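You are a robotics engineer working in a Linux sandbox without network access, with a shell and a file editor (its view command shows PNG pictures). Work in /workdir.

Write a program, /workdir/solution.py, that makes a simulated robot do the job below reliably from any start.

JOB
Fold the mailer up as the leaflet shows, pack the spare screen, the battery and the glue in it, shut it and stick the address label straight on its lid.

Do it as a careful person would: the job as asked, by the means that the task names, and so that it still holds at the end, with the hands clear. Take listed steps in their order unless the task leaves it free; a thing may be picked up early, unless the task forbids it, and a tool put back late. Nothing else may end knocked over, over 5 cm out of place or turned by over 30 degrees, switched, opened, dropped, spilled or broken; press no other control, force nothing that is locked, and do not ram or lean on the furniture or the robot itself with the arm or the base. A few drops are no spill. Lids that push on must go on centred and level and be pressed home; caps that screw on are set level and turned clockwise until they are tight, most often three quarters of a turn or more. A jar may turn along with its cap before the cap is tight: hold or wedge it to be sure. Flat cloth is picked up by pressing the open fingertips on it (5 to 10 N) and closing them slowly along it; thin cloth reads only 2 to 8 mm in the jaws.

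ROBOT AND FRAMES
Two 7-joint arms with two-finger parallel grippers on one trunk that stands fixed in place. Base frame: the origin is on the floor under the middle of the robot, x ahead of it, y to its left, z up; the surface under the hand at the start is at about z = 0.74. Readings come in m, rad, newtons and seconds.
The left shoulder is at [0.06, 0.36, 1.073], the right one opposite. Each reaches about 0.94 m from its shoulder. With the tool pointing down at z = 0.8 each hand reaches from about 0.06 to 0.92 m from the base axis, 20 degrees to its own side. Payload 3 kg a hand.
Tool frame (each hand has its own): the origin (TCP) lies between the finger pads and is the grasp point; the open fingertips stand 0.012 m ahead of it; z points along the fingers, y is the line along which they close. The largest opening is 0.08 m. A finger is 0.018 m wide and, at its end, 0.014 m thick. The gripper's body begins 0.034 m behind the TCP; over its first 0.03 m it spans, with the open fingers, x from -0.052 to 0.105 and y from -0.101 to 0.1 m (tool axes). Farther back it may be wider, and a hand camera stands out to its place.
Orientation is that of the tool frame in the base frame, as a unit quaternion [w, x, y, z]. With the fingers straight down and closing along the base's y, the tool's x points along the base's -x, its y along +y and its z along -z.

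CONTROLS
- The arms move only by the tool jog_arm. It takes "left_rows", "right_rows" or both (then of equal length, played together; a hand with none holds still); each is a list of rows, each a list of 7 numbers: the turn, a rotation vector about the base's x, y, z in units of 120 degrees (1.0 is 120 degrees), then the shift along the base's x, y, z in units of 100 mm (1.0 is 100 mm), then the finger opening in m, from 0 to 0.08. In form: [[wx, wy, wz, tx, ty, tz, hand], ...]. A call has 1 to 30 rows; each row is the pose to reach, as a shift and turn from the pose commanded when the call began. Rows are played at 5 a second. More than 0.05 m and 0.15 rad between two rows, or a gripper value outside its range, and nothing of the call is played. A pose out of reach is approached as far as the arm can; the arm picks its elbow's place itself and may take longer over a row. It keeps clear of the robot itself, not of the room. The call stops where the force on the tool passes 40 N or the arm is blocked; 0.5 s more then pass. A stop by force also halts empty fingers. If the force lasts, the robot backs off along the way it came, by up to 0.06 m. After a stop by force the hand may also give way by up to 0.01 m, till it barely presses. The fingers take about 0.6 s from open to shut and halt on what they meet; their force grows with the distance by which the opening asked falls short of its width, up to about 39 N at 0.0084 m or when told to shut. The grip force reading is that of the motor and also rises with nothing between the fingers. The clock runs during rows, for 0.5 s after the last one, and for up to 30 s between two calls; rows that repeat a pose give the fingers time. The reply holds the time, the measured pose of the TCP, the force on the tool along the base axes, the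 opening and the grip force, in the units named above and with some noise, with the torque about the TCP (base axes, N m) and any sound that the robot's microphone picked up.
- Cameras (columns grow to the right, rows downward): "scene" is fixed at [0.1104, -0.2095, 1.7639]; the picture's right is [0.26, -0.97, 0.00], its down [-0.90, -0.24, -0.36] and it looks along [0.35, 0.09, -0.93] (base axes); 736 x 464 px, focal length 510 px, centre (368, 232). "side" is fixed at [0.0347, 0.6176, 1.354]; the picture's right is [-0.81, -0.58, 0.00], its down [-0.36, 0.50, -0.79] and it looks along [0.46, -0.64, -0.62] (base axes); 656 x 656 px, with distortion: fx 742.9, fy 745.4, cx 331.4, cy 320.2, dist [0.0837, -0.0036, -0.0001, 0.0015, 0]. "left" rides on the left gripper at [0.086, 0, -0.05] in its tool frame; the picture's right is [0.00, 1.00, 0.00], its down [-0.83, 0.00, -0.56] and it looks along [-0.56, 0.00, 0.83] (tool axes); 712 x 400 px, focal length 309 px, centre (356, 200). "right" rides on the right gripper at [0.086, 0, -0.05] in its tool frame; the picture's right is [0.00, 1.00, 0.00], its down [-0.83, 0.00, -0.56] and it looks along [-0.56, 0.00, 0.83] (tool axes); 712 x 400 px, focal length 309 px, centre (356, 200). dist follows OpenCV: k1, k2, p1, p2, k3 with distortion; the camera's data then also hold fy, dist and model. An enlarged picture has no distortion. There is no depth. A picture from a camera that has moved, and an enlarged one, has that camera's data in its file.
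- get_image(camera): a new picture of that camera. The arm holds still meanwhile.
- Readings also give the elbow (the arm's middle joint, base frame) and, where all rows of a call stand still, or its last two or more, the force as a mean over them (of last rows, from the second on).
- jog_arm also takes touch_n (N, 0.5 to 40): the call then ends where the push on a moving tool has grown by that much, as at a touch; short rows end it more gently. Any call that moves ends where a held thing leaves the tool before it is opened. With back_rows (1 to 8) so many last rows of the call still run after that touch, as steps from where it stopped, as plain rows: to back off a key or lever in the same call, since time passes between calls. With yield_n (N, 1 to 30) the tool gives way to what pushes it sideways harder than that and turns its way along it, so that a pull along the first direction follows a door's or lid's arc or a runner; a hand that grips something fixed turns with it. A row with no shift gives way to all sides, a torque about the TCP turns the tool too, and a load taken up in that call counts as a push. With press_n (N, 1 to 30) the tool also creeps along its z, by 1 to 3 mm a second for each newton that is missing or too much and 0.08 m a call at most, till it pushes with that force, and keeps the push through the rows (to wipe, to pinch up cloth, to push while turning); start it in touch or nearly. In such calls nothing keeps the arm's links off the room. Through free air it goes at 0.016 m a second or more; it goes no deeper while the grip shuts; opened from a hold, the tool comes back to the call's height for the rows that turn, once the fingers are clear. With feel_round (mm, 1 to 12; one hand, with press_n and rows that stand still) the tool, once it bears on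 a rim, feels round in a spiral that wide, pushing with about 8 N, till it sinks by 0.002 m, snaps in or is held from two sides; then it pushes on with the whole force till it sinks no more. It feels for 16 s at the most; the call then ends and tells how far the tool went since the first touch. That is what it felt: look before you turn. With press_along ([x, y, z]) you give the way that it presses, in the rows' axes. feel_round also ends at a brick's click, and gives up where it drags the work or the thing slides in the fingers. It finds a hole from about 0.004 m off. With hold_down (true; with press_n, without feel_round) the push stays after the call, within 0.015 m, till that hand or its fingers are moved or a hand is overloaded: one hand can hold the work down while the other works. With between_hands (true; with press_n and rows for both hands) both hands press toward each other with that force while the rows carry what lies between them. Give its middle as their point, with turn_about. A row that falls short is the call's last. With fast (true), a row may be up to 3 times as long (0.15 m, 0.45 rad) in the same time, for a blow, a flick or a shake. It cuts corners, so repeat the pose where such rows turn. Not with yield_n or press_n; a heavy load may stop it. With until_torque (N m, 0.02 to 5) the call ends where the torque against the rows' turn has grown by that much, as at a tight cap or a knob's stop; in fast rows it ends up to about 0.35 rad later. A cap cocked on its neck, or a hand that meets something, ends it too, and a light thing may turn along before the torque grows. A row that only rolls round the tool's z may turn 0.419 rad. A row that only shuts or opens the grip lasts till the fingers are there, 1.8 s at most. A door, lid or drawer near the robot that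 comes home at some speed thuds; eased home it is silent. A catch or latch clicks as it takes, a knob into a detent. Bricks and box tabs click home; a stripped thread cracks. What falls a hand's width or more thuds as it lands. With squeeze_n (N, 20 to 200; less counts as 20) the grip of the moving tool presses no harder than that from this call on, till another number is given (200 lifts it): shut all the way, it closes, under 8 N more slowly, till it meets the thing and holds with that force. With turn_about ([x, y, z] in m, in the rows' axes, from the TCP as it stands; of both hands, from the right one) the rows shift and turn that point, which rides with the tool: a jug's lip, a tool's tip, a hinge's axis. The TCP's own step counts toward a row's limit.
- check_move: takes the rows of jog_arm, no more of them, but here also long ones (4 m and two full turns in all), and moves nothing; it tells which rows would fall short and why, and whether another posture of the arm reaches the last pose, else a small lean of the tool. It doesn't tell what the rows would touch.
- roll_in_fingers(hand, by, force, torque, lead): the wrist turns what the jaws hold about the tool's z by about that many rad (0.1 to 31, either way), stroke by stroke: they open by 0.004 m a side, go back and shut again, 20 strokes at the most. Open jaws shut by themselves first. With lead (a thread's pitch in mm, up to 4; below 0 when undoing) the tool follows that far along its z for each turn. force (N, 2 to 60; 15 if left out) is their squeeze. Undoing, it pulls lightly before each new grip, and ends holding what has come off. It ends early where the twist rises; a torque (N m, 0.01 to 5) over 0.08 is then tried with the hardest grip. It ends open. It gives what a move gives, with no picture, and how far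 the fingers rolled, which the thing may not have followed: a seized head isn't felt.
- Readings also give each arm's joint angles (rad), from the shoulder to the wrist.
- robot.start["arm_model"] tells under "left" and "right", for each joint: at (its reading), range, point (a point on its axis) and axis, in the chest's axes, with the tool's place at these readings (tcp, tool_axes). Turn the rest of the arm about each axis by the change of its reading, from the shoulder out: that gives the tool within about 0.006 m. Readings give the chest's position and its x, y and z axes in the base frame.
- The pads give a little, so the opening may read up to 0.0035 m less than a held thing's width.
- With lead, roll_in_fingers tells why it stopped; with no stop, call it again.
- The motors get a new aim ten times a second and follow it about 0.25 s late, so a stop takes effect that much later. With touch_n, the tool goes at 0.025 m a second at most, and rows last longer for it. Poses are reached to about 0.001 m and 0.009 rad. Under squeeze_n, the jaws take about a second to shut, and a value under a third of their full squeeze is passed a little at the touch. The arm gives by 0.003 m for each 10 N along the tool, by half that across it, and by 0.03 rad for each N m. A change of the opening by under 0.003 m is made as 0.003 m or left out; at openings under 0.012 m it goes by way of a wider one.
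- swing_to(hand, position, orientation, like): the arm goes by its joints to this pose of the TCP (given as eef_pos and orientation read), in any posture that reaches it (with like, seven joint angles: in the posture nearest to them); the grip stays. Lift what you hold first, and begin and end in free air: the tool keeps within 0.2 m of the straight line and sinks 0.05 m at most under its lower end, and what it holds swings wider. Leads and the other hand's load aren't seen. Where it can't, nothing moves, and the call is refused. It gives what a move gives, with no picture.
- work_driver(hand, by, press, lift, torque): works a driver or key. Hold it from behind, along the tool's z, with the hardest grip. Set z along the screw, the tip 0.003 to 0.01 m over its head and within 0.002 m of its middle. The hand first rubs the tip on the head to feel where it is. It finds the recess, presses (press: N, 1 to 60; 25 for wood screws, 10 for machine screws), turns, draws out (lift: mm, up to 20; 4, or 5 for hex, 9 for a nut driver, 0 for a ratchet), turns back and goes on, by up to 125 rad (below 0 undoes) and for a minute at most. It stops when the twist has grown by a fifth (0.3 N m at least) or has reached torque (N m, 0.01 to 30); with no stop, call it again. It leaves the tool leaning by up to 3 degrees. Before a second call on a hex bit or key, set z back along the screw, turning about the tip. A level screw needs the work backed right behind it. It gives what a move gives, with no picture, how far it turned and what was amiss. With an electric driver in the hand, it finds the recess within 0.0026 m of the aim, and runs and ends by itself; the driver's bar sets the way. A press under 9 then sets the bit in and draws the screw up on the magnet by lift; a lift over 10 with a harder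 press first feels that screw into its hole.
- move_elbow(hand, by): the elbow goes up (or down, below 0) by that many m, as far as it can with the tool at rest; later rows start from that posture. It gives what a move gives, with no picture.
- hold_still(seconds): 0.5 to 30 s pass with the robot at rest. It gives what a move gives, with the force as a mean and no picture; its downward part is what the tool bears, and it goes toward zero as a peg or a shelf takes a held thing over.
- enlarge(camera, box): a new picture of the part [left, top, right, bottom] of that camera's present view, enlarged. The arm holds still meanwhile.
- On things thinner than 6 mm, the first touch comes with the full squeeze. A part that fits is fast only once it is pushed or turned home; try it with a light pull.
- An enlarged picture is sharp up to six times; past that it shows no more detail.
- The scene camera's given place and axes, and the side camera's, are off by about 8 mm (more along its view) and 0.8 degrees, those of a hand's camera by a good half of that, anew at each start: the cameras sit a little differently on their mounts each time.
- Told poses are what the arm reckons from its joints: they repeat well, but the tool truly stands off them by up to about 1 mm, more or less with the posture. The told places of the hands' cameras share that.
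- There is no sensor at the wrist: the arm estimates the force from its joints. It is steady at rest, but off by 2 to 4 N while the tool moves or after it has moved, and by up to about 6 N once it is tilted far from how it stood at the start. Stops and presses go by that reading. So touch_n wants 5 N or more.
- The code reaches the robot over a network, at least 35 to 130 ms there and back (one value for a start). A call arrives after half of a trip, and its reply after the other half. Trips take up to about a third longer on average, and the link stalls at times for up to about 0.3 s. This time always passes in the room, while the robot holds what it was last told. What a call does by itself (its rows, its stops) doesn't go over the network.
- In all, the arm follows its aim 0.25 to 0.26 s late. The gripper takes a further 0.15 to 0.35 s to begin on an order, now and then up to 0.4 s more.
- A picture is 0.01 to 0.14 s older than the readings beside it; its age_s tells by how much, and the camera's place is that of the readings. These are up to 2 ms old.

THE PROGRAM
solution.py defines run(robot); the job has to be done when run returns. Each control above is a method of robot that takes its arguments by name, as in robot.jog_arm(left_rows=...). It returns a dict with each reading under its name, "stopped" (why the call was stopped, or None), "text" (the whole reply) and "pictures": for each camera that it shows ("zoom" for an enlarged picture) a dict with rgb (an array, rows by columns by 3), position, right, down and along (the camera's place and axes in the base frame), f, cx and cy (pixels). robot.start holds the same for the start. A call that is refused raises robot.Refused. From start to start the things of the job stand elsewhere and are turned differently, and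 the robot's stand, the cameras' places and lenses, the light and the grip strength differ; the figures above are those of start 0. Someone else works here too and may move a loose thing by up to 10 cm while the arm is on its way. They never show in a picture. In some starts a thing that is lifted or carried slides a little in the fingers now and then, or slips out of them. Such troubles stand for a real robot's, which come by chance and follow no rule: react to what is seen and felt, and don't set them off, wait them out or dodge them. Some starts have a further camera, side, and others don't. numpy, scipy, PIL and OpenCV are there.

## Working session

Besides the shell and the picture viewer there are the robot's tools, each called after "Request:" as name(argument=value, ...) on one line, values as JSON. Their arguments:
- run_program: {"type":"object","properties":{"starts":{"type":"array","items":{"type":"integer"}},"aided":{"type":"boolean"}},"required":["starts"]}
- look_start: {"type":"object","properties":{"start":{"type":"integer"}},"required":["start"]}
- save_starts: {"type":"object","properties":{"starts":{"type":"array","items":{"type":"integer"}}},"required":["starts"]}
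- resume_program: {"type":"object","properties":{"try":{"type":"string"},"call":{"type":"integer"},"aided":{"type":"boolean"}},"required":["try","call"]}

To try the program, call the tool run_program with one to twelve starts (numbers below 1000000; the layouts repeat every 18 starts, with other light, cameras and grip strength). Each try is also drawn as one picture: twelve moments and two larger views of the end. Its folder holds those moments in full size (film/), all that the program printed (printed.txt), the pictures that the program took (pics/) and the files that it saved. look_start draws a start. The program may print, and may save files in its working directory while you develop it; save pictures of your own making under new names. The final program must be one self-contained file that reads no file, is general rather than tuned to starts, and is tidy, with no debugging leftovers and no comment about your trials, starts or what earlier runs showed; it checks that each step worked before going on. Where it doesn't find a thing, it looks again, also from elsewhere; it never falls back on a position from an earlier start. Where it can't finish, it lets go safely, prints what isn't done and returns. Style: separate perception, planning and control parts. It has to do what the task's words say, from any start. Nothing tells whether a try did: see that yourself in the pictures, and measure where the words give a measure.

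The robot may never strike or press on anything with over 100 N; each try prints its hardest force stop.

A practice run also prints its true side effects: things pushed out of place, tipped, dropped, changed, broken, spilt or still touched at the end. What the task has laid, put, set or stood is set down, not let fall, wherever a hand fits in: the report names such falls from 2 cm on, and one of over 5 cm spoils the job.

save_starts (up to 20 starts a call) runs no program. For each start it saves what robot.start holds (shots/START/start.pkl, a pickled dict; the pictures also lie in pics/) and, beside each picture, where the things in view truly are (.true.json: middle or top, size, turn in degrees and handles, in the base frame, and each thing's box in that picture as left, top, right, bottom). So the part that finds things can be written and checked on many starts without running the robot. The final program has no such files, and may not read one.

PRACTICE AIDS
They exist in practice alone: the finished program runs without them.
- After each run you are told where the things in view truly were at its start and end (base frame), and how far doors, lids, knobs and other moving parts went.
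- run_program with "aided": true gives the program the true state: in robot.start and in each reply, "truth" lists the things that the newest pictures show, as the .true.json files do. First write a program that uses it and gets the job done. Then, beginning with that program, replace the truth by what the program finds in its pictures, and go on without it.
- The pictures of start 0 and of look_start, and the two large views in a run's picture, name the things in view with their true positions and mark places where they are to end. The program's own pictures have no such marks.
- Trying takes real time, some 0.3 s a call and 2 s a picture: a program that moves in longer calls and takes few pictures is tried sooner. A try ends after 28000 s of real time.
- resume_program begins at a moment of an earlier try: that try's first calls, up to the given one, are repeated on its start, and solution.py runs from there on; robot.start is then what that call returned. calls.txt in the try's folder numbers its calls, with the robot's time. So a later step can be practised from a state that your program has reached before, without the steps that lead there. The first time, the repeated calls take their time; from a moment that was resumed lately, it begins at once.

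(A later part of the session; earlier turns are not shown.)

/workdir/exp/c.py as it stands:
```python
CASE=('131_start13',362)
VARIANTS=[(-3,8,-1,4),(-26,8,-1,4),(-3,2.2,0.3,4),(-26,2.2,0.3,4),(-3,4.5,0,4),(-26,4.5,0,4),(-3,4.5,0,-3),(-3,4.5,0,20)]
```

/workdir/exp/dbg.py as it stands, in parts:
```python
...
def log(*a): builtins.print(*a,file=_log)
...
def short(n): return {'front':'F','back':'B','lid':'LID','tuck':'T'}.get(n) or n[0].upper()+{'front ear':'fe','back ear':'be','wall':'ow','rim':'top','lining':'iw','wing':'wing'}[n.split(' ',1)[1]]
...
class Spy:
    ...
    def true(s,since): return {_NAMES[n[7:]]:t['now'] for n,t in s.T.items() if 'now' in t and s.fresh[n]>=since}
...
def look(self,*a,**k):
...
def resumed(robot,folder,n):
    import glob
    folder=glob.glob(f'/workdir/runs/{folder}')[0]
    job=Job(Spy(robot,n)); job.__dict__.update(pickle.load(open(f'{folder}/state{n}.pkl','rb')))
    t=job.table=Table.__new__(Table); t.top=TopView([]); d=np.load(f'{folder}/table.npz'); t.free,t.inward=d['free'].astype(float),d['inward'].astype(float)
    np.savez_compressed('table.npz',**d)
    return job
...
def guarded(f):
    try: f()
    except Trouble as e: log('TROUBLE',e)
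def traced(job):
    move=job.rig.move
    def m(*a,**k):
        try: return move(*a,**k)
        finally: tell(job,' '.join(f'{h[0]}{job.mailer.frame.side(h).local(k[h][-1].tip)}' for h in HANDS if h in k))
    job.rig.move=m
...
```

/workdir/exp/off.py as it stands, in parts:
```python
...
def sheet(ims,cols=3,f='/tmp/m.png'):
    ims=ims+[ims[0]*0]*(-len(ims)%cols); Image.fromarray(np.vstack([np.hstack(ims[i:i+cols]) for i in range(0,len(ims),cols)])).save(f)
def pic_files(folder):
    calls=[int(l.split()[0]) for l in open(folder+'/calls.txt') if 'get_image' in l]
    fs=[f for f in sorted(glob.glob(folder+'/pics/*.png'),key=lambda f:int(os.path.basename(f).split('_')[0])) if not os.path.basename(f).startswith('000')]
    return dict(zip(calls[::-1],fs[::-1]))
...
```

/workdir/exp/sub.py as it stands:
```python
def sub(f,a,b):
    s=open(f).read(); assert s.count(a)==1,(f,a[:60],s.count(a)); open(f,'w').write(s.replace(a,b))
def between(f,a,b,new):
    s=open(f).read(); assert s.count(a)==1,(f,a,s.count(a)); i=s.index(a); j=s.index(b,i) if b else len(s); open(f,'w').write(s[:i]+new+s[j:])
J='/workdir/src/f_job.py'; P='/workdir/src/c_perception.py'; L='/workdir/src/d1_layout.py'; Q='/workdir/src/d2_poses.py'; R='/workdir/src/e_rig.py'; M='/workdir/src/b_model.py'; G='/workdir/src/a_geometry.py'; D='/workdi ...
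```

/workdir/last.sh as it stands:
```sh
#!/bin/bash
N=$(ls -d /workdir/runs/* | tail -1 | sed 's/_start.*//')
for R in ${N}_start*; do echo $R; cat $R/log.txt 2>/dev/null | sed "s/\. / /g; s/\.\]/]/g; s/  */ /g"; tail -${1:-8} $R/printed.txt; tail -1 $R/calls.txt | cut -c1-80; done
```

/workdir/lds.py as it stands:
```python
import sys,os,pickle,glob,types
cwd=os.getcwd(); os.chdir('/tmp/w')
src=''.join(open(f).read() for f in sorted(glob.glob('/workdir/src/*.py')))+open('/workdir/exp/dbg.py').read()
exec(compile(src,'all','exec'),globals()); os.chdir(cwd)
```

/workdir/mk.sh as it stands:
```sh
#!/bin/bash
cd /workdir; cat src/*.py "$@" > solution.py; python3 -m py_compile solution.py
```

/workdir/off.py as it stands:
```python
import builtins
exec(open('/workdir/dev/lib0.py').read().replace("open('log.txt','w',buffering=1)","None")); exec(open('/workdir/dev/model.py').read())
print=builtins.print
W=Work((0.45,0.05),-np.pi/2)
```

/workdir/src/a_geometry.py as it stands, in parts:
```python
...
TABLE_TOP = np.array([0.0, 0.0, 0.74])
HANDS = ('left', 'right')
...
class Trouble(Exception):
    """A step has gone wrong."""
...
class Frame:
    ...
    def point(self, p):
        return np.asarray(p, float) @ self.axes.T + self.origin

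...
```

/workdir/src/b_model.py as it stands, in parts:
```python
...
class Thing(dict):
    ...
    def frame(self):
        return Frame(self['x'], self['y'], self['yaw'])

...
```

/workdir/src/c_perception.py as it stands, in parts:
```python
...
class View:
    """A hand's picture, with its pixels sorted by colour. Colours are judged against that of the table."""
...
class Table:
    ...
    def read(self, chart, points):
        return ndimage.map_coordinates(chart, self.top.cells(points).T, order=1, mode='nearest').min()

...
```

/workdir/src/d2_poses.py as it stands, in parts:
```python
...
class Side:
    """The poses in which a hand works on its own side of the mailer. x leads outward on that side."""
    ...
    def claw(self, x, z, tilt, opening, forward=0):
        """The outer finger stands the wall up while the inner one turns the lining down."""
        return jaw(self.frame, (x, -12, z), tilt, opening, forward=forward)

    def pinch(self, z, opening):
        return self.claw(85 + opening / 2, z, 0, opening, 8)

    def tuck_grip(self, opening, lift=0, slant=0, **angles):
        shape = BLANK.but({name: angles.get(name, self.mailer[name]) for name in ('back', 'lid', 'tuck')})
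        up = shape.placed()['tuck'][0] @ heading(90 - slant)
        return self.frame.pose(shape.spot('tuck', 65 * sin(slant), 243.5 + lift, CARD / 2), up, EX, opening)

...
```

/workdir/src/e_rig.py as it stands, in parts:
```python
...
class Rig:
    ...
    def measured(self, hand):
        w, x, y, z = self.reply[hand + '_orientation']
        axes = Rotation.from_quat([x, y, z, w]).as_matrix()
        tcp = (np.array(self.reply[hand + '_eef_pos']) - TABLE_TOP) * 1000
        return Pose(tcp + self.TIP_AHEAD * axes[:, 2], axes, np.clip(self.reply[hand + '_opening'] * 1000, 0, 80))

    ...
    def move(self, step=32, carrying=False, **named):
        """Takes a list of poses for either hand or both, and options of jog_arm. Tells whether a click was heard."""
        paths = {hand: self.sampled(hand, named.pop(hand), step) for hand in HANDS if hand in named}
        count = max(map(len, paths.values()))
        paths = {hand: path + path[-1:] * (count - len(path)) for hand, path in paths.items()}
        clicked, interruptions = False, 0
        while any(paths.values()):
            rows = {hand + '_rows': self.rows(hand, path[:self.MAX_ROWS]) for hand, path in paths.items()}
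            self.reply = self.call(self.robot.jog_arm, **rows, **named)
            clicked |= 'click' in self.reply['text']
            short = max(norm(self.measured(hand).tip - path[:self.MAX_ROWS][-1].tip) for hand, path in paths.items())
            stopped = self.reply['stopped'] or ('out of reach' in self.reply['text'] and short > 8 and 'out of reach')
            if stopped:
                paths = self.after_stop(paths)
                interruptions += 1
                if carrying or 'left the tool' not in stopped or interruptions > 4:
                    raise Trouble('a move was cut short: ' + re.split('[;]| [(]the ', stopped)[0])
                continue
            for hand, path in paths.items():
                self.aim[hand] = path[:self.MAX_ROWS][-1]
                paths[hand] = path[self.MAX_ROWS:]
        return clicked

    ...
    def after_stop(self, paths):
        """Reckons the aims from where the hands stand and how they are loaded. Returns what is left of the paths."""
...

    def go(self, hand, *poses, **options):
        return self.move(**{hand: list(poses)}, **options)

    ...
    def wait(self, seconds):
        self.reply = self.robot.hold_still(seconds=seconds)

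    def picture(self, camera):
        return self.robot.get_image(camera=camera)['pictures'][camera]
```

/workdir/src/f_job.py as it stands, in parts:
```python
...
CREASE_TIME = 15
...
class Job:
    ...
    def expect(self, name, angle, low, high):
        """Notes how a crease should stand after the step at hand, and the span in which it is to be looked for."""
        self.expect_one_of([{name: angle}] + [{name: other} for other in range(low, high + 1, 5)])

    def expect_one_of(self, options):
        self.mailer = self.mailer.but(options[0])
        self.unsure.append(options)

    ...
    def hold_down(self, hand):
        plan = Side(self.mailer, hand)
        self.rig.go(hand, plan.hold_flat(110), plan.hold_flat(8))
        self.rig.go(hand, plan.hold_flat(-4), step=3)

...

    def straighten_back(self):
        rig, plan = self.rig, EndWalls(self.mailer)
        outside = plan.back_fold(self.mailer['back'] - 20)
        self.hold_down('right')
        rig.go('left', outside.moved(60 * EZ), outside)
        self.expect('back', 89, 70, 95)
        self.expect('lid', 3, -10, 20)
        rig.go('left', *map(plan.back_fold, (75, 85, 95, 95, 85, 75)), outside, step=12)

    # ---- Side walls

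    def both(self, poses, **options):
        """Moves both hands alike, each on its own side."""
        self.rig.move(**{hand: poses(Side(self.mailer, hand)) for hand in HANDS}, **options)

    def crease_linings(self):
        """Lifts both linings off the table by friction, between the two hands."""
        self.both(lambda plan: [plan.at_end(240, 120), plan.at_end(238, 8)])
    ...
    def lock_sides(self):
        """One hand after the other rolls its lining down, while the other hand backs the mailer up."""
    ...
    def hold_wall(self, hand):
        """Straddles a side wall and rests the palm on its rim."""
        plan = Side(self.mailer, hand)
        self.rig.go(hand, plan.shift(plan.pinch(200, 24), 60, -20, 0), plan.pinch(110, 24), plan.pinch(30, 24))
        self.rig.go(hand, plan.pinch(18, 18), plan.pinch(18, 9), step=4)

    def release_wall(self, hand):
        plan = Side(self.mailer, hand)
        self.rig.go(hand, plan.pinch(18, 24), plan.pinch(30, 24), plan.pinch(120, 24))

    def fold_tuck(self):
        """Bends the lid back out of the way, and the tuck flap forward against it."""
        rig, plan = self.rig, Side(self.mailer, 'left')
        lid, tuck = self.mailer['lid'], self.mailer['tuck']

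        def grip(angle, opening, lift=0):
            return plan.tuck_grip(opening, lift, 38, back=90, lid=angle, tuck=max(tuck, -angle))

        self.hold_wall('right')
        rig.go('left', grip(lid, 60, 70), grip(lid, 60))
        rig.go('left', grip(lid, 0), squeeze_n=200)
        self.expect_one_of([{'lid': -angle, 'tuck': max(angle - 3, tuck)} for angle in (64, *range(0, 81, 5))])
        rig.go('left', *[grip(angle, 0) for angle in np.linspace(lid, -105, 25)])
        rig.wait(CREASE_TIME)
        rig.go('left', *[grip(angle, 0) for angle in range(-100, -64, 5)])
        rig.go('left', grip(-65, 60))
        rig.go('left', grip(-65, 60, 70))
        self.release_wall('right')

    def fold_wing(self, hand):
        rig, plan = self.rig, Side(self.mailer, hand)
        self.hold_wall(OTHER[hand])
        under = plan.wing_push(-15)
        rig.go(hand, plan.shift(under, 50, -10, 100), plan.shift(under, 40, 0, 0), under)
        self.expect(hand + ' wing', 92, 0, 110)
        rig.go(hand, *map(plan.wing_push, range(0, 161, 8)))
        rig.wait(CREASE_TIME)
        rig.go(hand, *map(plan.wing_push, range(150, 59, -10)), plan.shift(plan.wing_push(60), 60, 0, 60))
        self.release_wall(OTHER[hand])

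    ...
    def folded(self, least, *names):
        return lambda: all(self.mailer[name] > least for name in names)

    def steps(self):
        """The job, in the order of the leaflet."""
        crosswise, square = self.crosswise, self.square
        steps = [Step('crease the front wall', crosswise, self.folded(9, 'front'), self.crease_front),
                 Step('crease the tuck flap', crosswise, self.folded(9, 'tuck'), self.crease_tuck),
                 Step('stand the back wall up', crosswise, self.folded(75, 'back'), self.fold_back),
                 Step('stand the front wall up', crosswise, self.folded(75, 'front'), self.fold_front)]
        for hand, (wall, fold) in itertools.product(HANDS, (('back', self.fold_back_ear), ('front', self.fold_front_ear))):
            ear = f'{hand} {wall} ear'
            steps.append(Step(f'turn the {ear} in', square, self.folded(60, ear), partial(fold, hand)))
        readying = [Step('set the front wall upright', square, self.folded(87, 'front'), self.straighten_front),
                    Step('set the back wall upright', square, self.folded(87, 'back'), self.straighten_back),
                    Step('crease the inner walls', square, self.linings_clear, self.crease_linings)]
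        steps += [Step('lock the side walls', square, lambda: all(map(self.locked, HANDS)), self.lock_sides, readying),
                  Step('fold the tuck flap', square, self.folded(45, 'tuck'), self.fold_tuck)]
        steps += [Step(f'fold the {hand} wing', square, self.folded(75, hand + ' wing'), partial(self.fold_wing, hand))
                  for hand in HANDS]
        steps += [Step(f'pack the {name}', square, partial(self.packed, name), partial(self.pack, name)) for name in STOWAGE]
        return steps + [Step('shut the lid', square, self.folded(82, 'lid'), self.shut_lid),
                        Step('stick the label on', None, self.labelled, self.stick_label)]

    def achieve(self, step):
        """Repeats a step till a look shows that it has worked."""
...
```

```bash
cd /workdir && sed -n '/lock_sides/,$p' runs/139_start9/log.txt | cut -c1-200 | head -14; sed -n '/lock_sides/,$p' runs/139_start8/log.txt | cut -c1-200; sed -n '/lock_sides/,+7p' runs/139_start13/log.txt | cut -c1-200; grep -B2 -A1 STOP runs/139_start13/log.txt | cut -c1-200; sed -n 340,392p runs/139_start9/calls.txt | cut -c1-30 | tr '\n' ';'; ls runs/139_start9/film | tr '\n' ' '
```

```text
#340 lock_sides
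#340 raise_sides
#344 press_lining_home right
  #355 heard: click
#359 press_lining_home left
  #374 heard: click
#399 look 453,24,-88 s0.88 err 2,2,1 F=89 B=72 Low=91(90) Ltop=90(82) Liw=90(98) Lwing=0(14) Row=90(90) Rtop=90(80) Riw=90(99) Rfe=95(89) Rbe=97(89) Rwing=0(56) |F38
#399 fold_tuck
#419 look 452,26,-87 s0.91 err 4,2,1 LID=-34(-27) T=37(9) Ltop=90(81) Liw=90(98) Lwing=0(14) Rtop=90(84) Rfe=95(89) Rbe=97(90) Rwing=0(56) |F19
#419 fold_tuck
  #424 STOP stopped in row 6 (right hand): the held thing left the tool; the commanded pose is now the measured one
#440 look 450,29,-86 s0.91 err 2,1,1 LID=-35(-27) T=29(9) Ltop=90(81) Liw=90(98) Lwing=0(14) Rtop=90(84) Rfe=95(89) Rbe=97(89) Rwing=0(56) |F18
#440 fold_tuck
#460 look 450,31,-86 s0.91 err 3,1,0 LID=-32(-27) T=12(9) Ltop=90(81) Liw=90(98) Lwing=0(14) Rfe=95(89) Rbe=97(89) Rwing=0(56) |F16
#333 lock_sides
#333 raise_sides
#337 press_lining_home right
  #344 heard: click
#348 press_lining_home left
  #351 STOP stopped in row 3 (left hand): the force on the tool passed its limit at 40 N (the readings are from after the stop); the commanded
#351 withdraw
  #354 heard: thud
#374 withdraw
#304 lock_sides
#304 raise_sides
#308 press_lining_home right
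  #315 heard: click
#319 press_lining_home left
  #326 heard: click
#339 look 427,32,-91 s0.90 err 0,-0,-1 F=90 B=89 Low=90(90) Ltop=90(90) Liw=90(90) Lbe=95(89) Row=89(90) Rtop=90(88) Riw=90(92) |F37
#339 fold_tuck
#82 look 535,-4,3 s0.97 err 1,-1,0  |F4 lim(0.13, 'lq4#52')
#82 crease_front
  #87 STOP stopped in row 3 (left hand): the force on the tool passed its limit at 40 N (the readings are from after the stop); the commanded
#87 withdraw
--
#205 look 429,30,-90 s0.94 err 1,-1,-0 F=80(80) Lfe=87(88) Lbe=95(88) |F23 lim(0.11, 'lq4#196')
#205 fold_back_ear right
  #208 STOP stopped in row 13 (left hand): the force on the tool passed its limit at 40 N (the readings are from after the stop); the commande
#208 withdraw
340 731.1 s jog_arm;341 735.6 s jog_arm;342 741.4 s jog_arm;343 742.9 s jog_arm;344 746.6 s jog_arm;345 749.3 s jog_arm;346 751.7 s jog_arm;347 752.9 s jog_arm;348 753.7 s jog_arm;349 754.5 s jog_arm;350 756.5 s jog_arm;351 758.3 s jog_arm;352 759.2 s jog_arm;353 760.7 s jog_arm;354 762.6 s jog_arm;355 763.8 s jog_arm;356 765.0 s jog_arm;357 766.6 s jog_arm;358 768.0 s jog_arm;359 770.6 s jog_arm;360 772.6 s jog_arm;361 774.9 s jog_arm;362 776.1 s jog_arm;363 777.0 s jog_arm;364 778.2 s jog_arm;365 780.4 s jog_arm;366 781.6 s jog_arm;367 782.4 s jog_arm;368 783.7 s jog_arm;369 785.9 s jog_arm;370 787.6 s jog_arm;371 788.4 s jog_arm;372 789.9 s jog_arm;373 791.9 s jog_arm;374 793.2 s jog_arm;375 794.9 s jog_arm;376 796.5 s jog_arm;377 798.5 s jog_arm;378 800.6 s jog_arm;379 803.1 s swing_to;380 805.7 s swing_to;381 807.5 s jog_arm;382 807.6 s get_image;383 807.8 s get_image;384 810.8 s jog_arm;385 810.8 s get_image;386 811.0 s get_image;387 818.7 s jog_arm;388 818.8 s get_image;389 818.9 s get_image;390 821.9 s jog_arm;391 822.0 s get_image;392 822.1 s get_image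;00_0s.png 01_44s.png 02_77s.png 03_115s.png 04_160s.png 05_225s.png 06_359s.png 07_507s.png 08_682s.png 09_796s.png 10_935s.png 11_1063s.png 
```

```bash
cd /workdir && python3 - <<'EOT'
exec(open('/workdir/exp/off.py').read())
F='/workdir/runs/139_start9'; P=pic_files(F)
ims=[np.array(Image.open(P[n]).convert('RGB'))[20:340,150:560] for n in sorted(P) if 330<n<=400]
sheet(ims,4)
EOT
```

```text
(no output)
```

View /tmp/m.png

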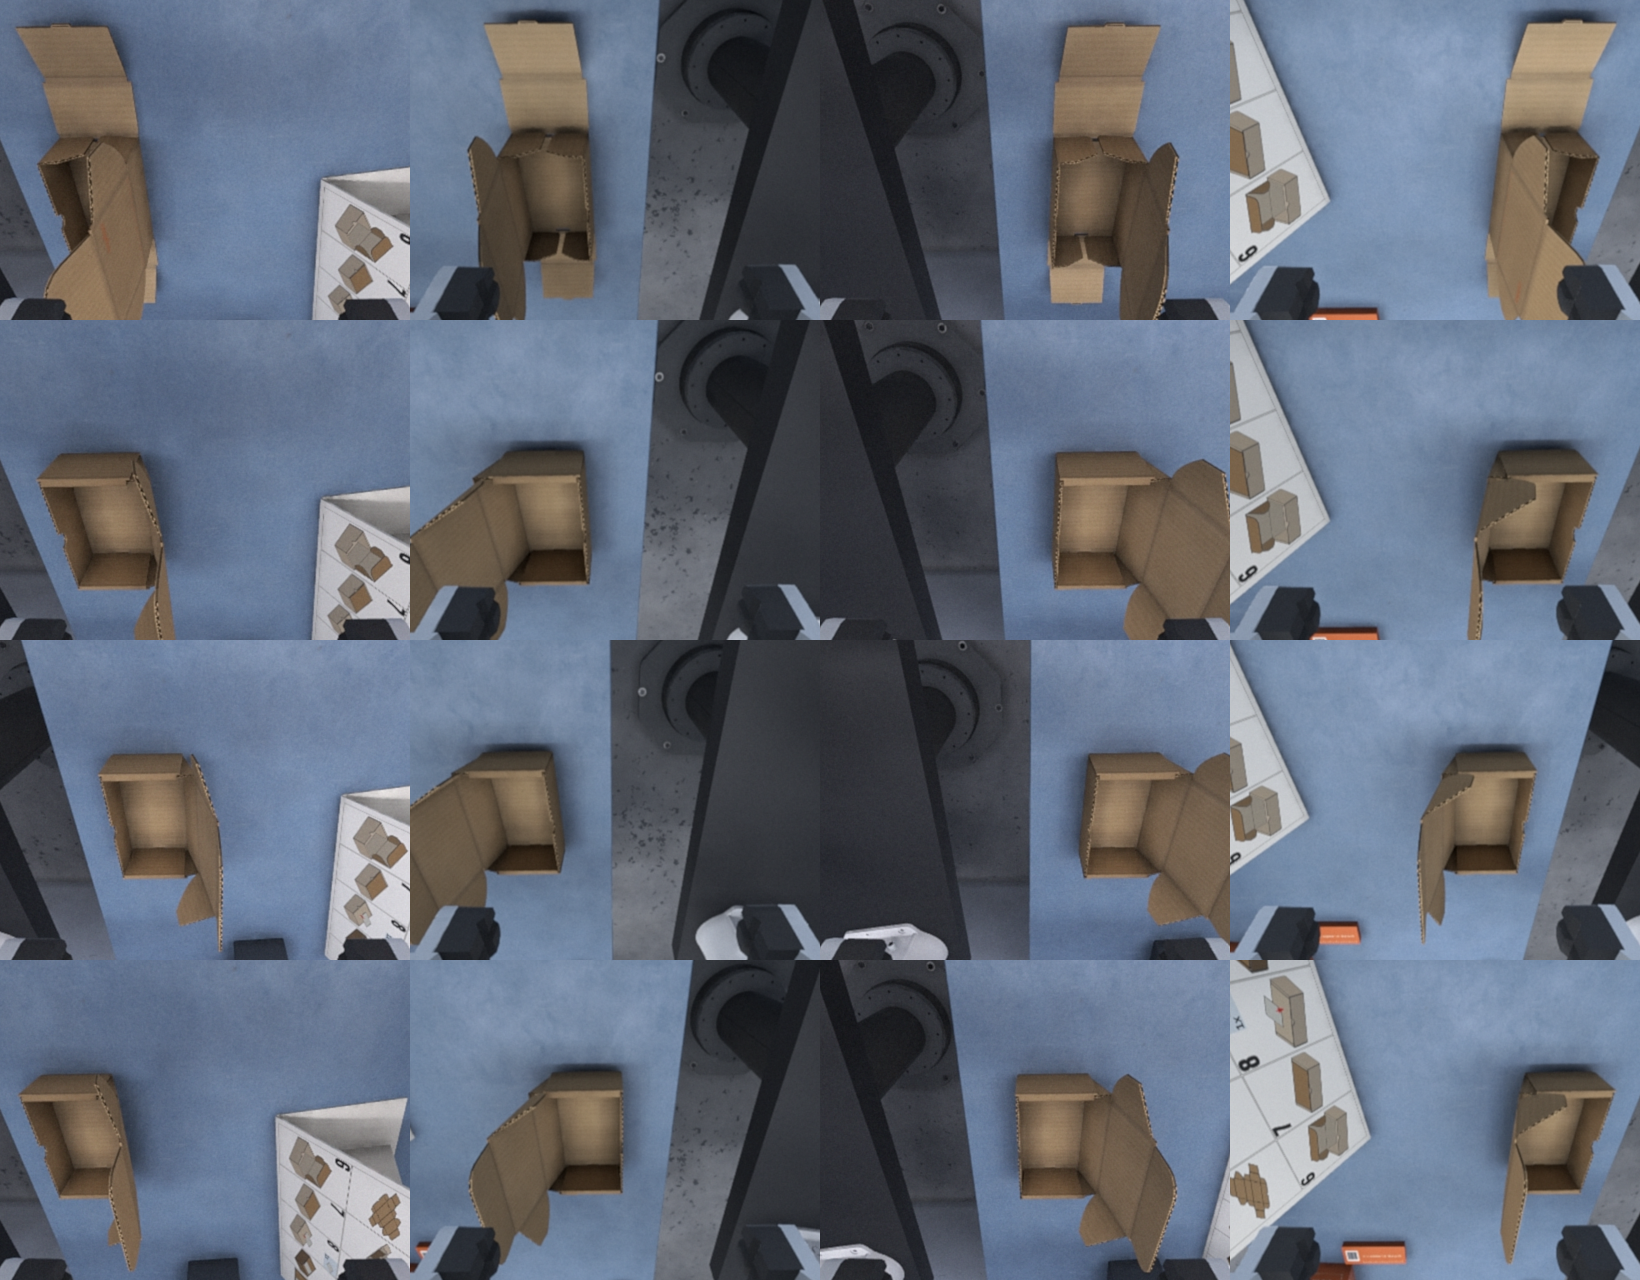

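```bash
cd /workdir && cat > /tmp/e.py <<'EOT'
exec(open('/workdir/exp/sub.py').read())
between(J,"    def straighten_back(self):","    # ---- Side walls",'''    def bend_lid(self, there, seconds, home):
        """Pinches the tuck flap and, keeping it upright, takes the back wall and the lid to one pair of angles, then another."""
        rig, plan = self.rig, Side(self.mailer, 'left')
        start = self.mailer['back'], self.mailer['lid']

        def grip(angles, opening=0, lift=0):
            back, lid = angles
            return plan.tuck_grip(opening, lift, 38, back=back, lid=lid, tuck=max(plan.mailer['tuck'], -lid))

        rig.go('left', grip(start, 60, 70), grip(start, 60))
        rig.go('left', grip(start), squeeze_n=200)
        rig.go('left', *map(grip, np.linspace(start, there, 25)))
        rig.wait(seconds)
        rig.go('left', *map(grip, np.linspace(there, home, 9)))
        rig.go('left', grip(home, 60))
        rig.go('left', grip(home, 60, 70))

    def straighten_back(self):
        """Also leans the lid back, for its wings to be out of the way of the side walls."""
        self.hold_down('right')
        try:
            self.bend_lid((94, -40), 5, (90, -17))
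        finally:
            self.expect('back', 90, 70, 95)
            self.expect_one_of([{'lid': -angle, 'tuck': tuck} for angle in (15, *range(-5, 31, 5)) for tuck in (15, 25)])

''')
between(J,"        rig, plan = self.rig, Side(self.mailer, 'left')\n        lid, tuck = self.mailer['lid']","    def fold_wing",'''        self.hold_wall('right')
        try:
            self.bend_lid((90, -105), CREASE_TIME, (90, -65))
        finally:
            self.expect_one_of([{'lid': -angle, 'tuck': max(angle - 3, 15)} for angle in (64, *range(0, 81, 5))])
        self.release_wall('right')

''')
sub(J,"self.folded(87, 'back'), self.straighten_back)","lambda: self.mailer['back'] > 86 and self.mailer['lid'] < -6,\n                         self.straighten_back)")
sub(J,"self.folded(87, 'front')","self.folded(86, 'front')")
between(R,"            if stopped:\n","            for hand, path in paths.items():\n                self.aim",'''            if stopped:
                paths = self.after_stop(paths)
                interruptions += 1
                jolted = [hand for hand in HANDS if hand not in paths and f'({hand} hand)' in stopped]
                if interruptions > 4 or not (jolted or ('left the tool' in stopped and not carrying)):
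                    raise Trouble('a move was cut short: ' + re.split('[;]| [(]the ', stopped)[0])
                for hand in jolted:
                    self.press_again(hand)
                continue
''')
sub(R,'''    def go(self, hand''','''    def press_again(self, hand):
        """A hand that holds the work down gives way at a jolt. This brings it back."""
        aim = self.aim[hand]
        self.after_stop({hand: [aim]})
        self.go(hand, aim, step=1.5)

    def go(self, hand''')
EOT
python3 /tmp/e.py && cat > exp/t1.py <<'EOT'
def main(robot):
    job=resumed(robot,*CASE); rig=job.rig
    job.look(); S=[s for s in job.steps() if 'lock' in s.name][0]
    for n in S.needs: job.achieve(n)
    traced(job); job.lock_sides(); del rig.move; job.look()
def run(robot): guarded(lambda: main(robot))
EOT
echo "CASE=('139_start9',306)" > exp/c.py; ./mk.sh exp/dbg.py exp/t1.py exp/c.py; grep -h STOP runs/139_start13/log.txt | head -1; grep "stopped" runs/139_start13/calls.txt | head; sed -n 87p runs/139_start13/calls.txt | cut -c1-400
```

```text
  #87 STOP stopped in row 3 (left hand): the force on the tool passed its limit at 40 N (the readings are from after the stop); the commanded
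87 133.4 s jog_arm
```

Request:
resume_program(try="139_start9", call=306, aided=true)

```text
start 9: the program ran to its end; ended at 882 s after 124 calls; force stops 0; side effects: none; picture: runs/140_start9/film.png
truly, at the start (base frame, m): mailer middle [0.473, -0.015, 0.741], turned 127.0 degrees; spare screen middle [0.601, 0.174, 0.748], turned -12.0 degrees; mailer inside top [0.47, -0.018, 0.743], turned 127.0 degrees; battery middle [0.47, 0.315, 0.748], turned 137.0 degrees; glue middle [0.648, 0.372, 0.749], turned -92.0 degrees; address label middle [0.606, -0.382, 0.815], turned -84.0 degrees; mailer left outer wall middle [0.547, -0.112, 0.741], turned to -0.0 degrees (shut 90.0, open 0.0); mailer left wall top middle [0.569, -0.14, 0.741], turned to -0.0 degrees (shut 90.0, open 0.0); mailer left back ear middle [0.474, -0.149, 0.741], turned to 0.0 degrees (shut 90.0, open 0.0); mailer left inner wall middle [0.59, -0.168, 0.741], turned to -0.0 degrees (shut 90.0, open 0.0); mailer left front ear middle [0.601, -0.051, 0.741], turned to -0.0 degrees (shut 90.0, open 0.0); mailer back wall middle [0.408, -0.065, 0.741], turned to -0.0 degrees (shut 90.0, open 0.0); mailer front wall middle [0.538, 0.034, 0.741], turned to 0.0 degrees (shut 90.0, open 0.0); mailer left lid wing middle [0.407, -0.193, 0.741], turned to 0.0 degrees (shut 90.0, open 0.0); mailer lid middle [0.345, -0.113, 0.741], turned to -0.0 degrees (shut 90.0, open 0.0); mailer right back ear middle [0.345, 0.021, 0.741], turned to 0.0 degrees (shut 90.0, open 0.0)
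truly, at the end (base frame, m): mailer middle [0.477, 0.023, 0.79], turned -90.0 degrees; spare screen middle [0.762, 0.341, 0.748], turned 0.0 degrees; mailer inside top [0.479, 0.023, 0.786], turned -90.0 degrees; battery middle [0.4, 0.517, 0.748], turned 90.0 degrees; glue middle [0.642, 0.58, 0.749], turned 0.0 degrees; address label middle [0.606, -0.382, 0.815], turned -84.0 degrees; mailer left front ear middle [0.505, 0.109, 0.821], turned to 87.8 degrees (shut 90.0, open 0.0); mailer right front ear middle [0.505, -0.062, 0.821], turned to 90.2 degrees (shut 90.0, open 0.0); mailer front wall middle [0.503, 0.023, 0.843], turned to 89.9 degrees (shut 90.0, open 0.0); mailer right inner wall middle [0.549, -0.077, 0.799], turned to 66.7 degrees (shut 90.0, open 0.0); mailer right wall top middle [0.532, -0.105, 0.797], turned to 35.5 degrees (shut 90.0, open 0.0); mailer left outer wall middle [0.503, 0.132, 0.793], turned to 51.5 degrees (shut 90.0, open 0.0); mailer left wall top middle [0.531, 0.152, 0.797], turned to 39.4 degrees (shut 90.0, open 0.0); mailer left inner wall middle [0.546, 0.122, 0.799], turned to 68.0 degrees (shut 90.0, open 0.0); mailer right outer wall middle [0.503, -0.085, 0.793], turned to 51.8 degrees (shut 90.0, open 0.0); mailer leaflet middle [0.864, -0.149, 0.873], turned -81.0 degrees
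truly, parts that move: mailer left outer wall turns from 90 (shut) to 0 (open) degrees: -0 at the start, -0.2 to 90.5 on the way, 51.5 at the end; mailer left wall top turns from 90 (shut) to 0 (open) degrees: -0 at the start, -1 to 69.6 on the way, 39.4 at the end; mailer left back ear turns from 90 (shut) to 0 (open) degrees: 0 at the start, -37 to 145.5 on the way, 86.2 at the end; mailer left inner wall turns from 90 (shut) to 0 (open) degrees: -0 at the start, -0 to 121.2 on the way, 68 at the end; mailer left front ear turns from 90 (shut) to 0 (open) degrees: -0 at the start, -54.7 to 149.6 on the way, 87.8 at the end; mailer back wall turns from 90 (shut) to 0 (open) degrees: -0 at the start, -0 to 150.4 on the way, 76 at the end; mailer front wall turns from 90 (shut) to 0 (open) degrees: 0 at the start, 0 to 150.9 on the way, 89.9 at the end; mailer left lid wing turns from 90 (shut) to 0 (open) degrees: 0 at the start, 0 to 0.2 on the way, 0.2 at the end
```

```bash
cd /workdir && ./last.sh 3 | cut -c1-230
```

```text
/workdir/runs/140_start9
#317 look 448,23,-89 s0.94 err 0,2,1 Lbe=91(86) Rbe=96(89) |F2
#317 straighten_back
#319 bend_lid 5
#336 look 448,22,-90 s0.92 err 1,1,0 B=91 LID=-22(6) T=30(9) Lbe=91(86) Rbe=97(89) |F21
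#336 crease_linings
#356 look 448,21,-89 s0.92 err 1,1,1 LID=-23(6) T=31(9) Low=-0(0) Liw=27(29) Lbe=91(86) Row=0(0) Riw=25(28) Rbe=97(89) |F18
#356 lock_sides
#356 raise_sides
#357 l[238 -3 8] r[238 -3 8] box[ 1 -1 2]y-1t0 Liw=29 Lbe=86 Lfe=88 Riw=28 Rfe=92 Rbe=89 
#358 l[ 74 -12 65] r[ 74 -12 65] box[ 1 -7 1]y-1t0 Liw=75 Lbe=88 Lfe=89 Ltop=6 Riw=72 Low=87 Rfe=92 Rbe=90 Rtop=5 Row=90 
#359 l[ 77 -12 70] box[ 1 -7 1]y-1t0 Liw=59 Lbe=88 Lfe=89 Ltop=4 Riw=71 Low=87 Rfe=92 Rbe=90 Rtop=6 Row=90 
#360 r[ 72 -12 51] box[ 0 -7 1]y0t0 Liw=58 Lbe=89 Lfe=89 Ltop=4 Riw=118 Low=88 Rfe=92 Rbe=90 Rtop=9 Row=90 
#360 press_lining_home right
#361 r[ 85 -12 22] re[ 1 1 11]F[ 8 -3 30]o8.9g24 box[ 1 -7 1]y0t0 Liw=59 Lbe=88 Lfe=89 Ltop=4 Riw=121 Low=87 Rfe=90 Rbe=90 Rtop=59 Row=90 
#362 r[ 85 -12 22] box[ 4 -8 1]y0t0 Liw=61 Lbe=88 Lfe=89 Ltop=5 Riw=119 Low=84 Rfe=90 Rbe=90 Rtop=55 Row=90 
#363 r[ 85 -12 14] re[-0 1 13]F[ 9 -5 32]o9.5g10 box[ 0 -6 1]y0t0 Liw=58 Lbe=89 Lfe=89 Ltop=3 Riw=120 Low=88 Rfe=90 Rbe=90 Rtop=59 Row=90 
#364 r[ 85 -12 22] re[-0 1 5]F[ 5 -0 12]o9.2g9 box[ 0 -6 1]y0t0 Liw=58 Lbe=89 Lfe=89 Ltop=4 Riw=119 Low=88 Rfe=90 Rbe=90 Rtop=60 Row=90 
#365 r[ 85 -12 22] re[-0 1 5]F[ 4 -0 12]o9.2g9 box[ 0 -6 1]y0t0 Liw=58 Lbe=89 Lfe=89 Ltop=4 Riw=119 Low=88 Rfe=90 Rbe=90 Rtop=60 Row=90 
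#366 r[ 85 -12 22] box[ 0 -6 1]y0t0 Liw=58 Lbe=89 Lfe=89 Ltop=4 Riw=121 Low=88 Rfe=90 Rbe=90 Rtop=58 Row=90 
#367 r[ 85 -12 14] re[-1 1 13]F[ 6 -7 34]o10.3g7 box[ 0 -6 1]y0t0 Liw=58 Lbe=89 Lfe=89 Ltop=4 Riw=116 Low=88 Rfe=90 Rbe=90 Rtop=62 Row=90 
#368 r[ 85 -12 22] re[-0 1 5]F[ 2 -2 13]o10.0g7 box[ 0 -6 2]y0t0 Liw=58 Lbe=89 Lfe=89 Ltop=4 Riw=116 Low=88 Rfe=90 Rbe=90 Rtop=62 Row=90 
#369 r[ 85 -12 22] re[-0 1 5]F[ 2 -2 13]o8.9g34 box[ 0 -6 2]y0t0 Liw=58 Lbe=89 Lfe=89 Ltop=4 Riw=118 Low=89 Rfe=90 Rbe=90 Rtop=62 Row=90 
#370 r[ 85 -12 22] box[ 0 -6 1]y0t0 Liw=59 Lbe=89 Lfe=89 Ltop=4 Riw=120 Low=88 Rfe=90 Rbe=90 Rtop=58 Row=90 
#371 r[ 85 -12 14] re[-0 1 13]F[ 8 -7 33]o9.7g7 box[ 0 -6 1]y0t0 Liw=58 Lbe=89 Lfe=89 Ltop=4 Riw=116 Low=88 Rfe=90 Rbe=90 Rtop=63 Row=90 
#372 r[ 85 -12 22] re[0 1 5]F[ 3 -1 12]o9.5g5 box[ 0 -6 1]y0t0 Liw=58 Lbe=89 Lfe=89 Ltop=4 Riw=116 Low=88 Rfe=90 Rbe=90 Rtop=63 Row=90 
#373 r[ 85 -12 22] re[0 1 5]F[ 3 -1 12]o8.9g38 box[ 0 -6 2]y0t0 Liw=58 Lbe=89 Lfe=89 Ltop=4 Riw=117 Low=88 Rfe=90 Rbe=90 Rtop=63 Row=90 
#374 r[ 85 -12 22] box[ 0 -6 1]y0t0 Liw=58 Lbe=89 Lfe=89 Ltop=4 Riw=121 Low=88 Rfe=90 Rbe=90 Rtop=59 Row=90 
#375 r[ 85 -12 14] re[ 0 1 12]F[ 6 -4 32]o9.2g13 box[ 0 -6 2]y0t0 Liw=58 Lbe=89 Lfe=89 Ltop=4 Riw=116 Low=88 Rfe=90 Rbe=90 Rtop=64 Row=90 
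#376 r[ 85 -12 22] re[-0 1 4]F[ 1 0 13]o9.5g4 box[ 0 -6 1]y0t0 Liw=58 Lbe=89 Lfe=89 Ltop=4 Riw=116 Low=88 Rfe=90 Rbe=90 Rtop=63 Row=90 
#377 r[ 85 -12 22] re[-0 1 4]F[ 2 1 13]o8.9g38 box[ 0 -6 2]y0t0 Liw=58 Lbe=89 Lfe=89 Ltop=4 Riw=117 Low=88 Rfe=90 Rbe=90 Rtop=63 Row=90 
#378 r[ 85 -12 22] box[ 0 -6 1]y0t0 Liw=58 Lbe=89 Lfe=89 Ltop=4 Riw=119 Low=88 Rfe=90 Rbe=90 Rtop=60 Row=90 
#379 r[ 85 -12 14] re[-0 1 12]F[ 7 -5 33]o9.9g6 box[ 0 -6 1]y0t0 Liw=58 Lbe=89 Lfe=89 Ltop=4 Riw=114 Low=88 Rfe=90 Rbe=90 Rtop=64 Row=90 
#380 r[ 85 -12 22] re[0 1 5]F[ 3 -0 13]o9.5g4 box[ 0 -6 1]y0t0 Liw=58 Lbe=89 Lfe=89 Ltop=4 Riw=116 Low=88 Rfe=90 Rbe=90 Rtop=63 Row=90 
#381 r[ 85 -12 22] re[0 1 5]F[ 3 -0 13]o8.9g39 box[ 0 -6 1]y0t0 Liw=58 Lbe=89 Lfe=89 Ltop=4 Riw=116 Low=88 Rfe=90 Rbe=90 Rtop=63 Row=90 
#382 r[ 75 -12 60] box[ 8 -8 8]y0t4 Liw=63 Lbe=88 Lfe=89 Ltop=5 Riw=84 Low=85 Rfe=90 Rbe=88 Rtop=41 Row=84 
#383 r[ 78 -13 72] box[ 5 -7 8]y0t4 Liw=64 Lbe=88 Lfe=89 Ltop=5 Riw=68 Low=86 Rfe=90 Rbe=88 Rtop=36 Row=79 
#384 r[ 77 -12 70] box[ 0 -7 1]y0t0 Liw=58 Lbe=89 Lfe=89 Ltop=4 Riw=68 Low=88 Rfe=90 Rbe=89 Rtop=36 Row=89 
#385 l[ 72 -12 51] box[-1 -7 2]y0t0 Liw=120 Lbe=89 Lfe=89 Ltop=7 Riw=68 Low=89 Rfe=90 Rbe=89 Rtop=36 Row=88 
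#385 press_lining_home left
#386 l[ 85 -12 22] le[0 1 8]F[-4 0 22]o8.9g24 box[ 0 -6 2]y-1t0 Liw=120 Lbe=90 Lfe=90 Ltop=59 Riw=67 Low=90 Rfe=90 Rbe=89 Rtop=36 Row=88 
#387 l[ 85 -12 22] box[-1 -6 2]y-1t0 Liw=121 Lbe=90 Lfe=90 Ltop=58 Riw=67 Low=90 Rfe=90 Rbe=89 Rtop=36 Row=87 
#388 l[ 85 -12 14] le[-1 1 13]F[-7 -4 37]o9.0g39 box[ 0 -8 4]y-2t2 Liw=116 Lbe=90 Lfe=90 Ltop=64 Riw=67 Low=90 Rfe=90 Rbe=89 Rtop=35 Row=87 
#389 l[ 85 -12 22] le[-0 1 5]F[-2 -0 14]o8.9g39 box[ 0 -7 4]y-2t1 Liw=116 Lbe=90 Lfe=90 Ltop=63 Riw=67 Low=90 Rfe=90 Rbe=89 Rtop=35 Row=87 
#390 l[ 85 -12 22] le[-0 1 5]F[-2 -0 14]o8.9g38 box[ 0 -7 4]y-2t1 Liw=116 Lbe=90 Lfe=90 Ltop=63 Riw=67 Low=90 Rfe=90 Rbe=89 Rtop=35 Row=87 
#391 l[ 85 -12 22] box[-1 -6 2]y0t0 Liw=119 Lbe=90 Lfe=90 Ltop=60 Riw=67 Low=90 Rfe=90 Rbe=89 Rtop=35 Row=87 
#392 l[ 85 -12 14] le[-0 1 12]F[-7 -3 37]o9.9g7 box[-1 -6 1]y0t0 Liw=111 Lbe=90 Lfe=90 Ltop=68 Riw=67 Low=90 Rfe=90 Rbe=89 Rtop=35 Row=88 
#393 l[ 85 -12 22] le[-1 1 5]F[-2 0 15]o9.5g5 box[-1 -6 2]y0t0 Liw=114 Lbe=90 Lfe=90 Ltop=66 Riw=67 Low=90 Rfe=90 Rbe=89 Rtop=35 Row=87 
#394 l[ 85 -12 22] le[-1 1 5]F[-2 1 14]o8.9g39 box[-1 -6 2]y0t0 Liw=114 Lbe=90 Lfe=90 Ltop=66 Riw=67 Low=90 Rfe=90 Rbe=89 Rtop=35 Row=87 
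#395 l[ 85 -12 22] box[-2 -5 1]y0t0 Liw=118 Lbe=90 Lfe=90 Ltop=62 Riw=67 Low=90 Rfe=90 Rbe=89 Rtop=35 Row=87 
#396 l[ 85 -12 14] le[ 0 1 12]F[-8 -1 32]o10.3g9 box[-1 -5 1]y0t0 Liw=109 Lbe=90 Lfe=90 Ltop=69 Riw=67 Low=90 Rfe=90 Rbe=89 Rtop=35 Row=87 
#397 l[ 85 -12 22] le[-0 0 4]F[-4 1 14]o9.6g5 box[-1 -5 2]y0t0 Liw=112 Lbe=90 Lfe=90 Ltop=68 Riw=67 Low=90 Rfe=90 Rbe=89 Rtop=35 Row=87 
#398 l[ 85 -12 22] le[-0 1 4]F[-3 3 14]o8.9g38 box[-1 -6 2]y-1t0 Liw=112 Lbe=90 Lfe=90 Ltop=68 Riw=67 Low=90 Rfe=90 Rbe=89 Rtop=35 Row=88 
#399 l[ 85 -12 22] box[-1 -6 2]y0t0 Liw=115 Lbe=90 Lfe=90 Ltop=65 Riw=67 Low=90 Rfe=90 Rbe=89 Rtop=35 Row=87 
#400 l[ 85 -12 14] le[ 1 0 12]F[-8 -4 32]o13.3g0 box[-1 -6 1]y0t0 Liw=108 Lbe=90 Lfe=90 Ltop=70 Riw=67 Low=90 Rfe=90 Rbe=89 Rtop=35 Row=88 
#401 l[ 85 -12 22] le[-0 0 4]F[-4 -1 16]o9.6g6 box[-1 -6 2]y0t0 Liw=111 Lbe=90 Lfe=90 Ltop=69 Riw=67 Low=90 Rfe=90 Rbe=89 Rtop=35 Row=87 
#402 l[ 85 -12 22] le[-0 0 4]F[-2 3 15]o8.9g39 box[-1 -6 2]y-1t0 Liw=111 Lbe=90 Lfe=90 Ltop=69 Riw=67 Low=90 Rfe=90 Rbe=89 Rtop=35 Row=88 
#403 l[ 85 -12 22] box[-1 -6 2]y-1t0 Liw=114 Lbe=90 Lfe=90 Ltop=66 Riw=67 Low=90 Rfe=90 Rbe=89 Rtop=35 Row=87 
#404 l[ 85 -12 14] le[ 0 0 12]F[-6 -6 32]o10.9g17 box[-1 -6 1]y-1t0 Liw=108 Lbe=90 Lfe=90 Ltop=69 Riw=67 Low=90 Rfe=90 Rbe=89 Rtop=35 Row=87 
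#405 l[ 85 -12 22] le[-0 0 4]F[-3 -2 14]o9.9g13 box[-1 -6 2]y-1t0 Liw=110 Lbe=90 Lfe=90 Ltop=69 Riw=67 Low=90 Rfe=90 Rbe=89 Rtop=35 Row=87 
#406 l[ 85 -12 22] le[-0 0 4]F[-3 -1 14]o9.2g11 box[-1 -6 2]y-1t0 Liw=110 Lbe=90 Lfe=90 Ltop=70 Riw=67 Low=90 Rfe=90 Rbe=89 Rtop=35 Row=88 
#407 l[ 75 -12 60] box[-11 -9 14]y-1t8 Liw=85 Lbe=88 Lfe=89 Ltop=45 Riw=66 Low=85 Rfe=90 Rbe=89 Rtop=35 Row=79 
#408 l[ 78 -13 72] box[-9 -9 14]y-1t8 Liw=69 Lbe=87 Lfe=89 Ltop=40 Riw=66 Low=82 Rfe=90 Rbe=89 Rtop=35 Row=82 
#409 l[177 -12 139] r[177 -12 139] box[-1 29 50]y-1t83 Liw=68 Lbe=86 Lfe=88 Ltop=39 Riw=67 Low=52 Rfe=90 Rbe=88 Rtop=36 Row=52 
TROUBLE the mailer is not to be seen
430 882.4 s get_image
```

```bash
cd /workdir && cp runs/140_start9/state356.pkl runs/140_start9/state361.pkl && cat > exp/t1.py <<'EOT'
def main(robot):
    job=resumed(robot,'140_start9',361); rig=job.rig; spy=rig.robot
    plan=Side(job.mailer,'right'); rig.aim['right']=plan.pinch(22,6); rig.aim['left']=Side(job.mailer,'left').claw(*plan.BACKING[0])
    ims=[]
    for c in ('scene','side','left','right'):
        try: p=rig.picture(c)
        except Exception as e: log(c,e); continue
        v=View(p,job.cameras.get(c,job.cameras['left'].__class__()),rig.measured('left')) if c in HANDS else None
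        log(c,{short(k):round(a,1) for k,a in spy.true(spy.n).items()})
        P=np.array(p['position']); d=job.mailer.frame.point((85,0,50))/1000+TABLE_TOP-P
        u=p['cx']+p['f']*d@p['right']/(d@p['along']); w=p['cy']+p['f']*d@p['down']/(d@p['along']); r=p['f']*0.075/(d@p['along'])
        H,W=p['rgb'].shape[:2]
        try: ims.append(cv2.resize(spy.enlarge(camera=c,box=[int(max(0,u-r)),int(max(0,w-r)),int(min(W,u+r)),int(min(H,w+r))])['pictures']['zoom']['rgb'],(600,600)))
        except Exception as e: log(c,e)
    cv2.imwrite('m.png',np.hstack(ims)[...,::-1])
def run(robot): guarded(lambda: main(robot))
EOT
./mk.sh exp/dbg.py exp/t1.py
```

```text
(no output)
```

Request:
resume_program(try="140_start9", call=361, aided=true)

```text
start 9: the program ran to its end; ended at 773 s after 9 calls; force stops 0; side effects: order mailer right side is still touched; order mailer right inner is still touched; order mailer left side is still touched; order mailer left inner is still touched; picture: runs/141_start9/film.png
truly, at the start (base frame, m): mailer middle [0.473, -0.015, 0.741], turned 127.0 degrees; spare screen middle [0.601, 0.174, 0.748], turned -12.0 degrees; mailer inside top [0.47, -0.018, 0.743], turned 127.0 degrees; battery middle [0.47, 0.315, 0.748], turned 137.0 degrees; glue middle [0.648, 0.372, 0.749], turned -92.0 degrees; address label middle [0.606, -0.382, 0.815], turned -84.0 degrees; mailer left outer wall middle [0.547, -0.112, 0.741], turned to -0.0 degrees (shut 90.0, open 0.0); mailer left wall top middle [0.569, -0.14, 0.741], turned to -0.0 degrees (shut 90.0, open 0.0); mailer left back ear middle [0.474, -0.149, 0.741], turned to 0.0 degrees (shut 90.0, open 0.0); mailer left inner wall middle [0.59, -0.168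, 0.741], turned to -0.0 degrees (shut 90.0, open 0.0); mailer left front ear middle [0.601, -0.051, 0.741], turned to -0.0 degrees (shut 90.0, open 0.0); mailer back wall middle [0.408, -0.065, 0.741], turned to -0.0 degrees (shut 90.0, open 0.0); mailer front wall middle [0.538, 0.034, 0.741], turned to 0.0 degrees (shut 90.0, open 0.0); mailer left lid wing middle [0.407, -0.193, 0.741], turned to 0.0 degrees (shut 90.0, open 0.0); mailer lid middle [0.345, -0.113, 0.741], turned to -0.0 degrees (shut 90.0, open 0.0); mailer right back ear middle [0.345, 0.021, 0.741], turned to 0.0 degrees (shut 90.0, open 0.0)
truly, at the end (base frame, m): mailer middle [0.441, 0.02, 0.741], turned -89.0 degrees; spare screen middle [0.762, 0.341, 0.748], turned 0.0 degrees; mailer inside top [0.445, 0.02, 0.743], turned -89.0 degrees; battery middle [0.4, 0.517, 0.748], turned 90.0 degrees; glue middle [0.642, 0.58, 0.749], turned 0.0 degrees; address label middle [0.606, -0.382, 0.815], turned -84.0 degrees; mailer right inner wall middle [0.442, -0.062, 0.778], turned to 119.3 degrees (shut 90.0, open 0.0); mailer left wall top middle [0.44, 0.112, 0.81], turned to 3.9 degrees (shut 90.0, open 0.0); mailer right outer wall middle [0.442, -0.068, 0.774], turned to 90.4 degrees (shut 90.0, open 0.0); mailer right wall top middle [0.442, -0.065, 0.808], turned to 60.3 degrees (shut 90.0, open 0.0); mailer right front ear middle [0.415, -0.065, 0.772], turned to 89.9 degrees (shut 90.0, open 0.0); mailer left inner wall middle [0.44, 0.084, 0.829], turned to 59.1 degrees (shut 90.0, open 0.0); mailer right back ear middle [0.478, -0.064, 0.777], turned to 90.0 degrees (shut 90.0, open 0.0); mailer left outer wall middle [0.44, 0.11, 0.774], turned to 86.9 degrees (shut 90.0, open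 0.0); mailer left front ear middle [0.413, 0.105, 0.772], turned to 89.2 degrees (shut 90.0, open 0.0); mailer left lid wing middle [0.511, 0.122, 0.851], turned to 0.0 degrees (shut 90.0, open 0.0)
truly, parts that move: mailer left outer wall turns from 90 (shut) to 0 (open) degrees: -0 at the start, -0.1 to 88.2 on the way, 86.9 at the end; mailer left wall top turns from 90 (shut) to 0 (open) degrees: -0 at the start, -1 to 11.9 on the way, 3.9 at the end; mailer left back ear turns from 90 (shut) to 0 (open) degrees: 0 at the start, 0 to 88.9 on the way, 88.4 at the end; mailer left inner wall turns from 90 (shut) to 0 (open) degrees: -0 at the start, -0 to 75.2 on the way, 59.1 at the end; mailer left front ear turns from 90 (shut) to 0 (open) degrees: -0 at the start, -0 to 89.3 on the way, 89.2 at the end; mailer back wall turns from 90 (shut) to 0 (open) degrees: -0 at the start, -0 to 76 on the way, 76 at the end; mailer front wall turns from 90 (shut) to 0 (open) degrees: 0 at the start, 0 to 90.6 on the way, 90.6 at the end; mailer left lid wing turns from 90 (shut) to 0 (open) degrees: 0 at the start, 0 to 0 on the way, 0 at the end
```

```bash
cd /workdir && ./last.sh 3 | cut -c1-230; cp runs/141_start9/m.png /tmp/m.png
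```

```text
/workdir/runs/141_start9
scene {'Riw': 119.5, 'Ltop': 3.9, 'Row': 90.4, 'Rtop': 60.1, 'Rfe': 89.9, 'Liw': 59.1, 'Rbe': 90.0, 'Low': 86.8, 'Lfe': 89.2, 'Lbe': 88.4}
side {'Riw': 119.4, 'Ltop': 3.9, 'Row': 90.4, 'Rtop': 60.2, 'Rfe': 89.9, 'Liw': 59.1, 'Rbe': 90.0, 'Low': 86.8, 'Lfe': 89.2, 'Lbe': 88.4}
left {'Riw': 119.3, 'Ltop': 3.9, 'Row': 90.4, 'Rtop': 60.3, 'Rfe': 89.9, 'Liw': 59.1, 'Rbe': 90.0, 'Low': 86.8, 'Lfe': 89.2, 'Lbe': 88.4}
right {'Riw': 119.3, 'Ltop': 3.9, 'Row': 90.4, 'Rtop': 60.3, 'Rfe': 89.9, 'Liw': 59.1, 'Rbe': 90.0, 'Low': 86.8, 'Lfe': 89.2, 'Lwing': 0.0}
370 772.7 s enlarge
```

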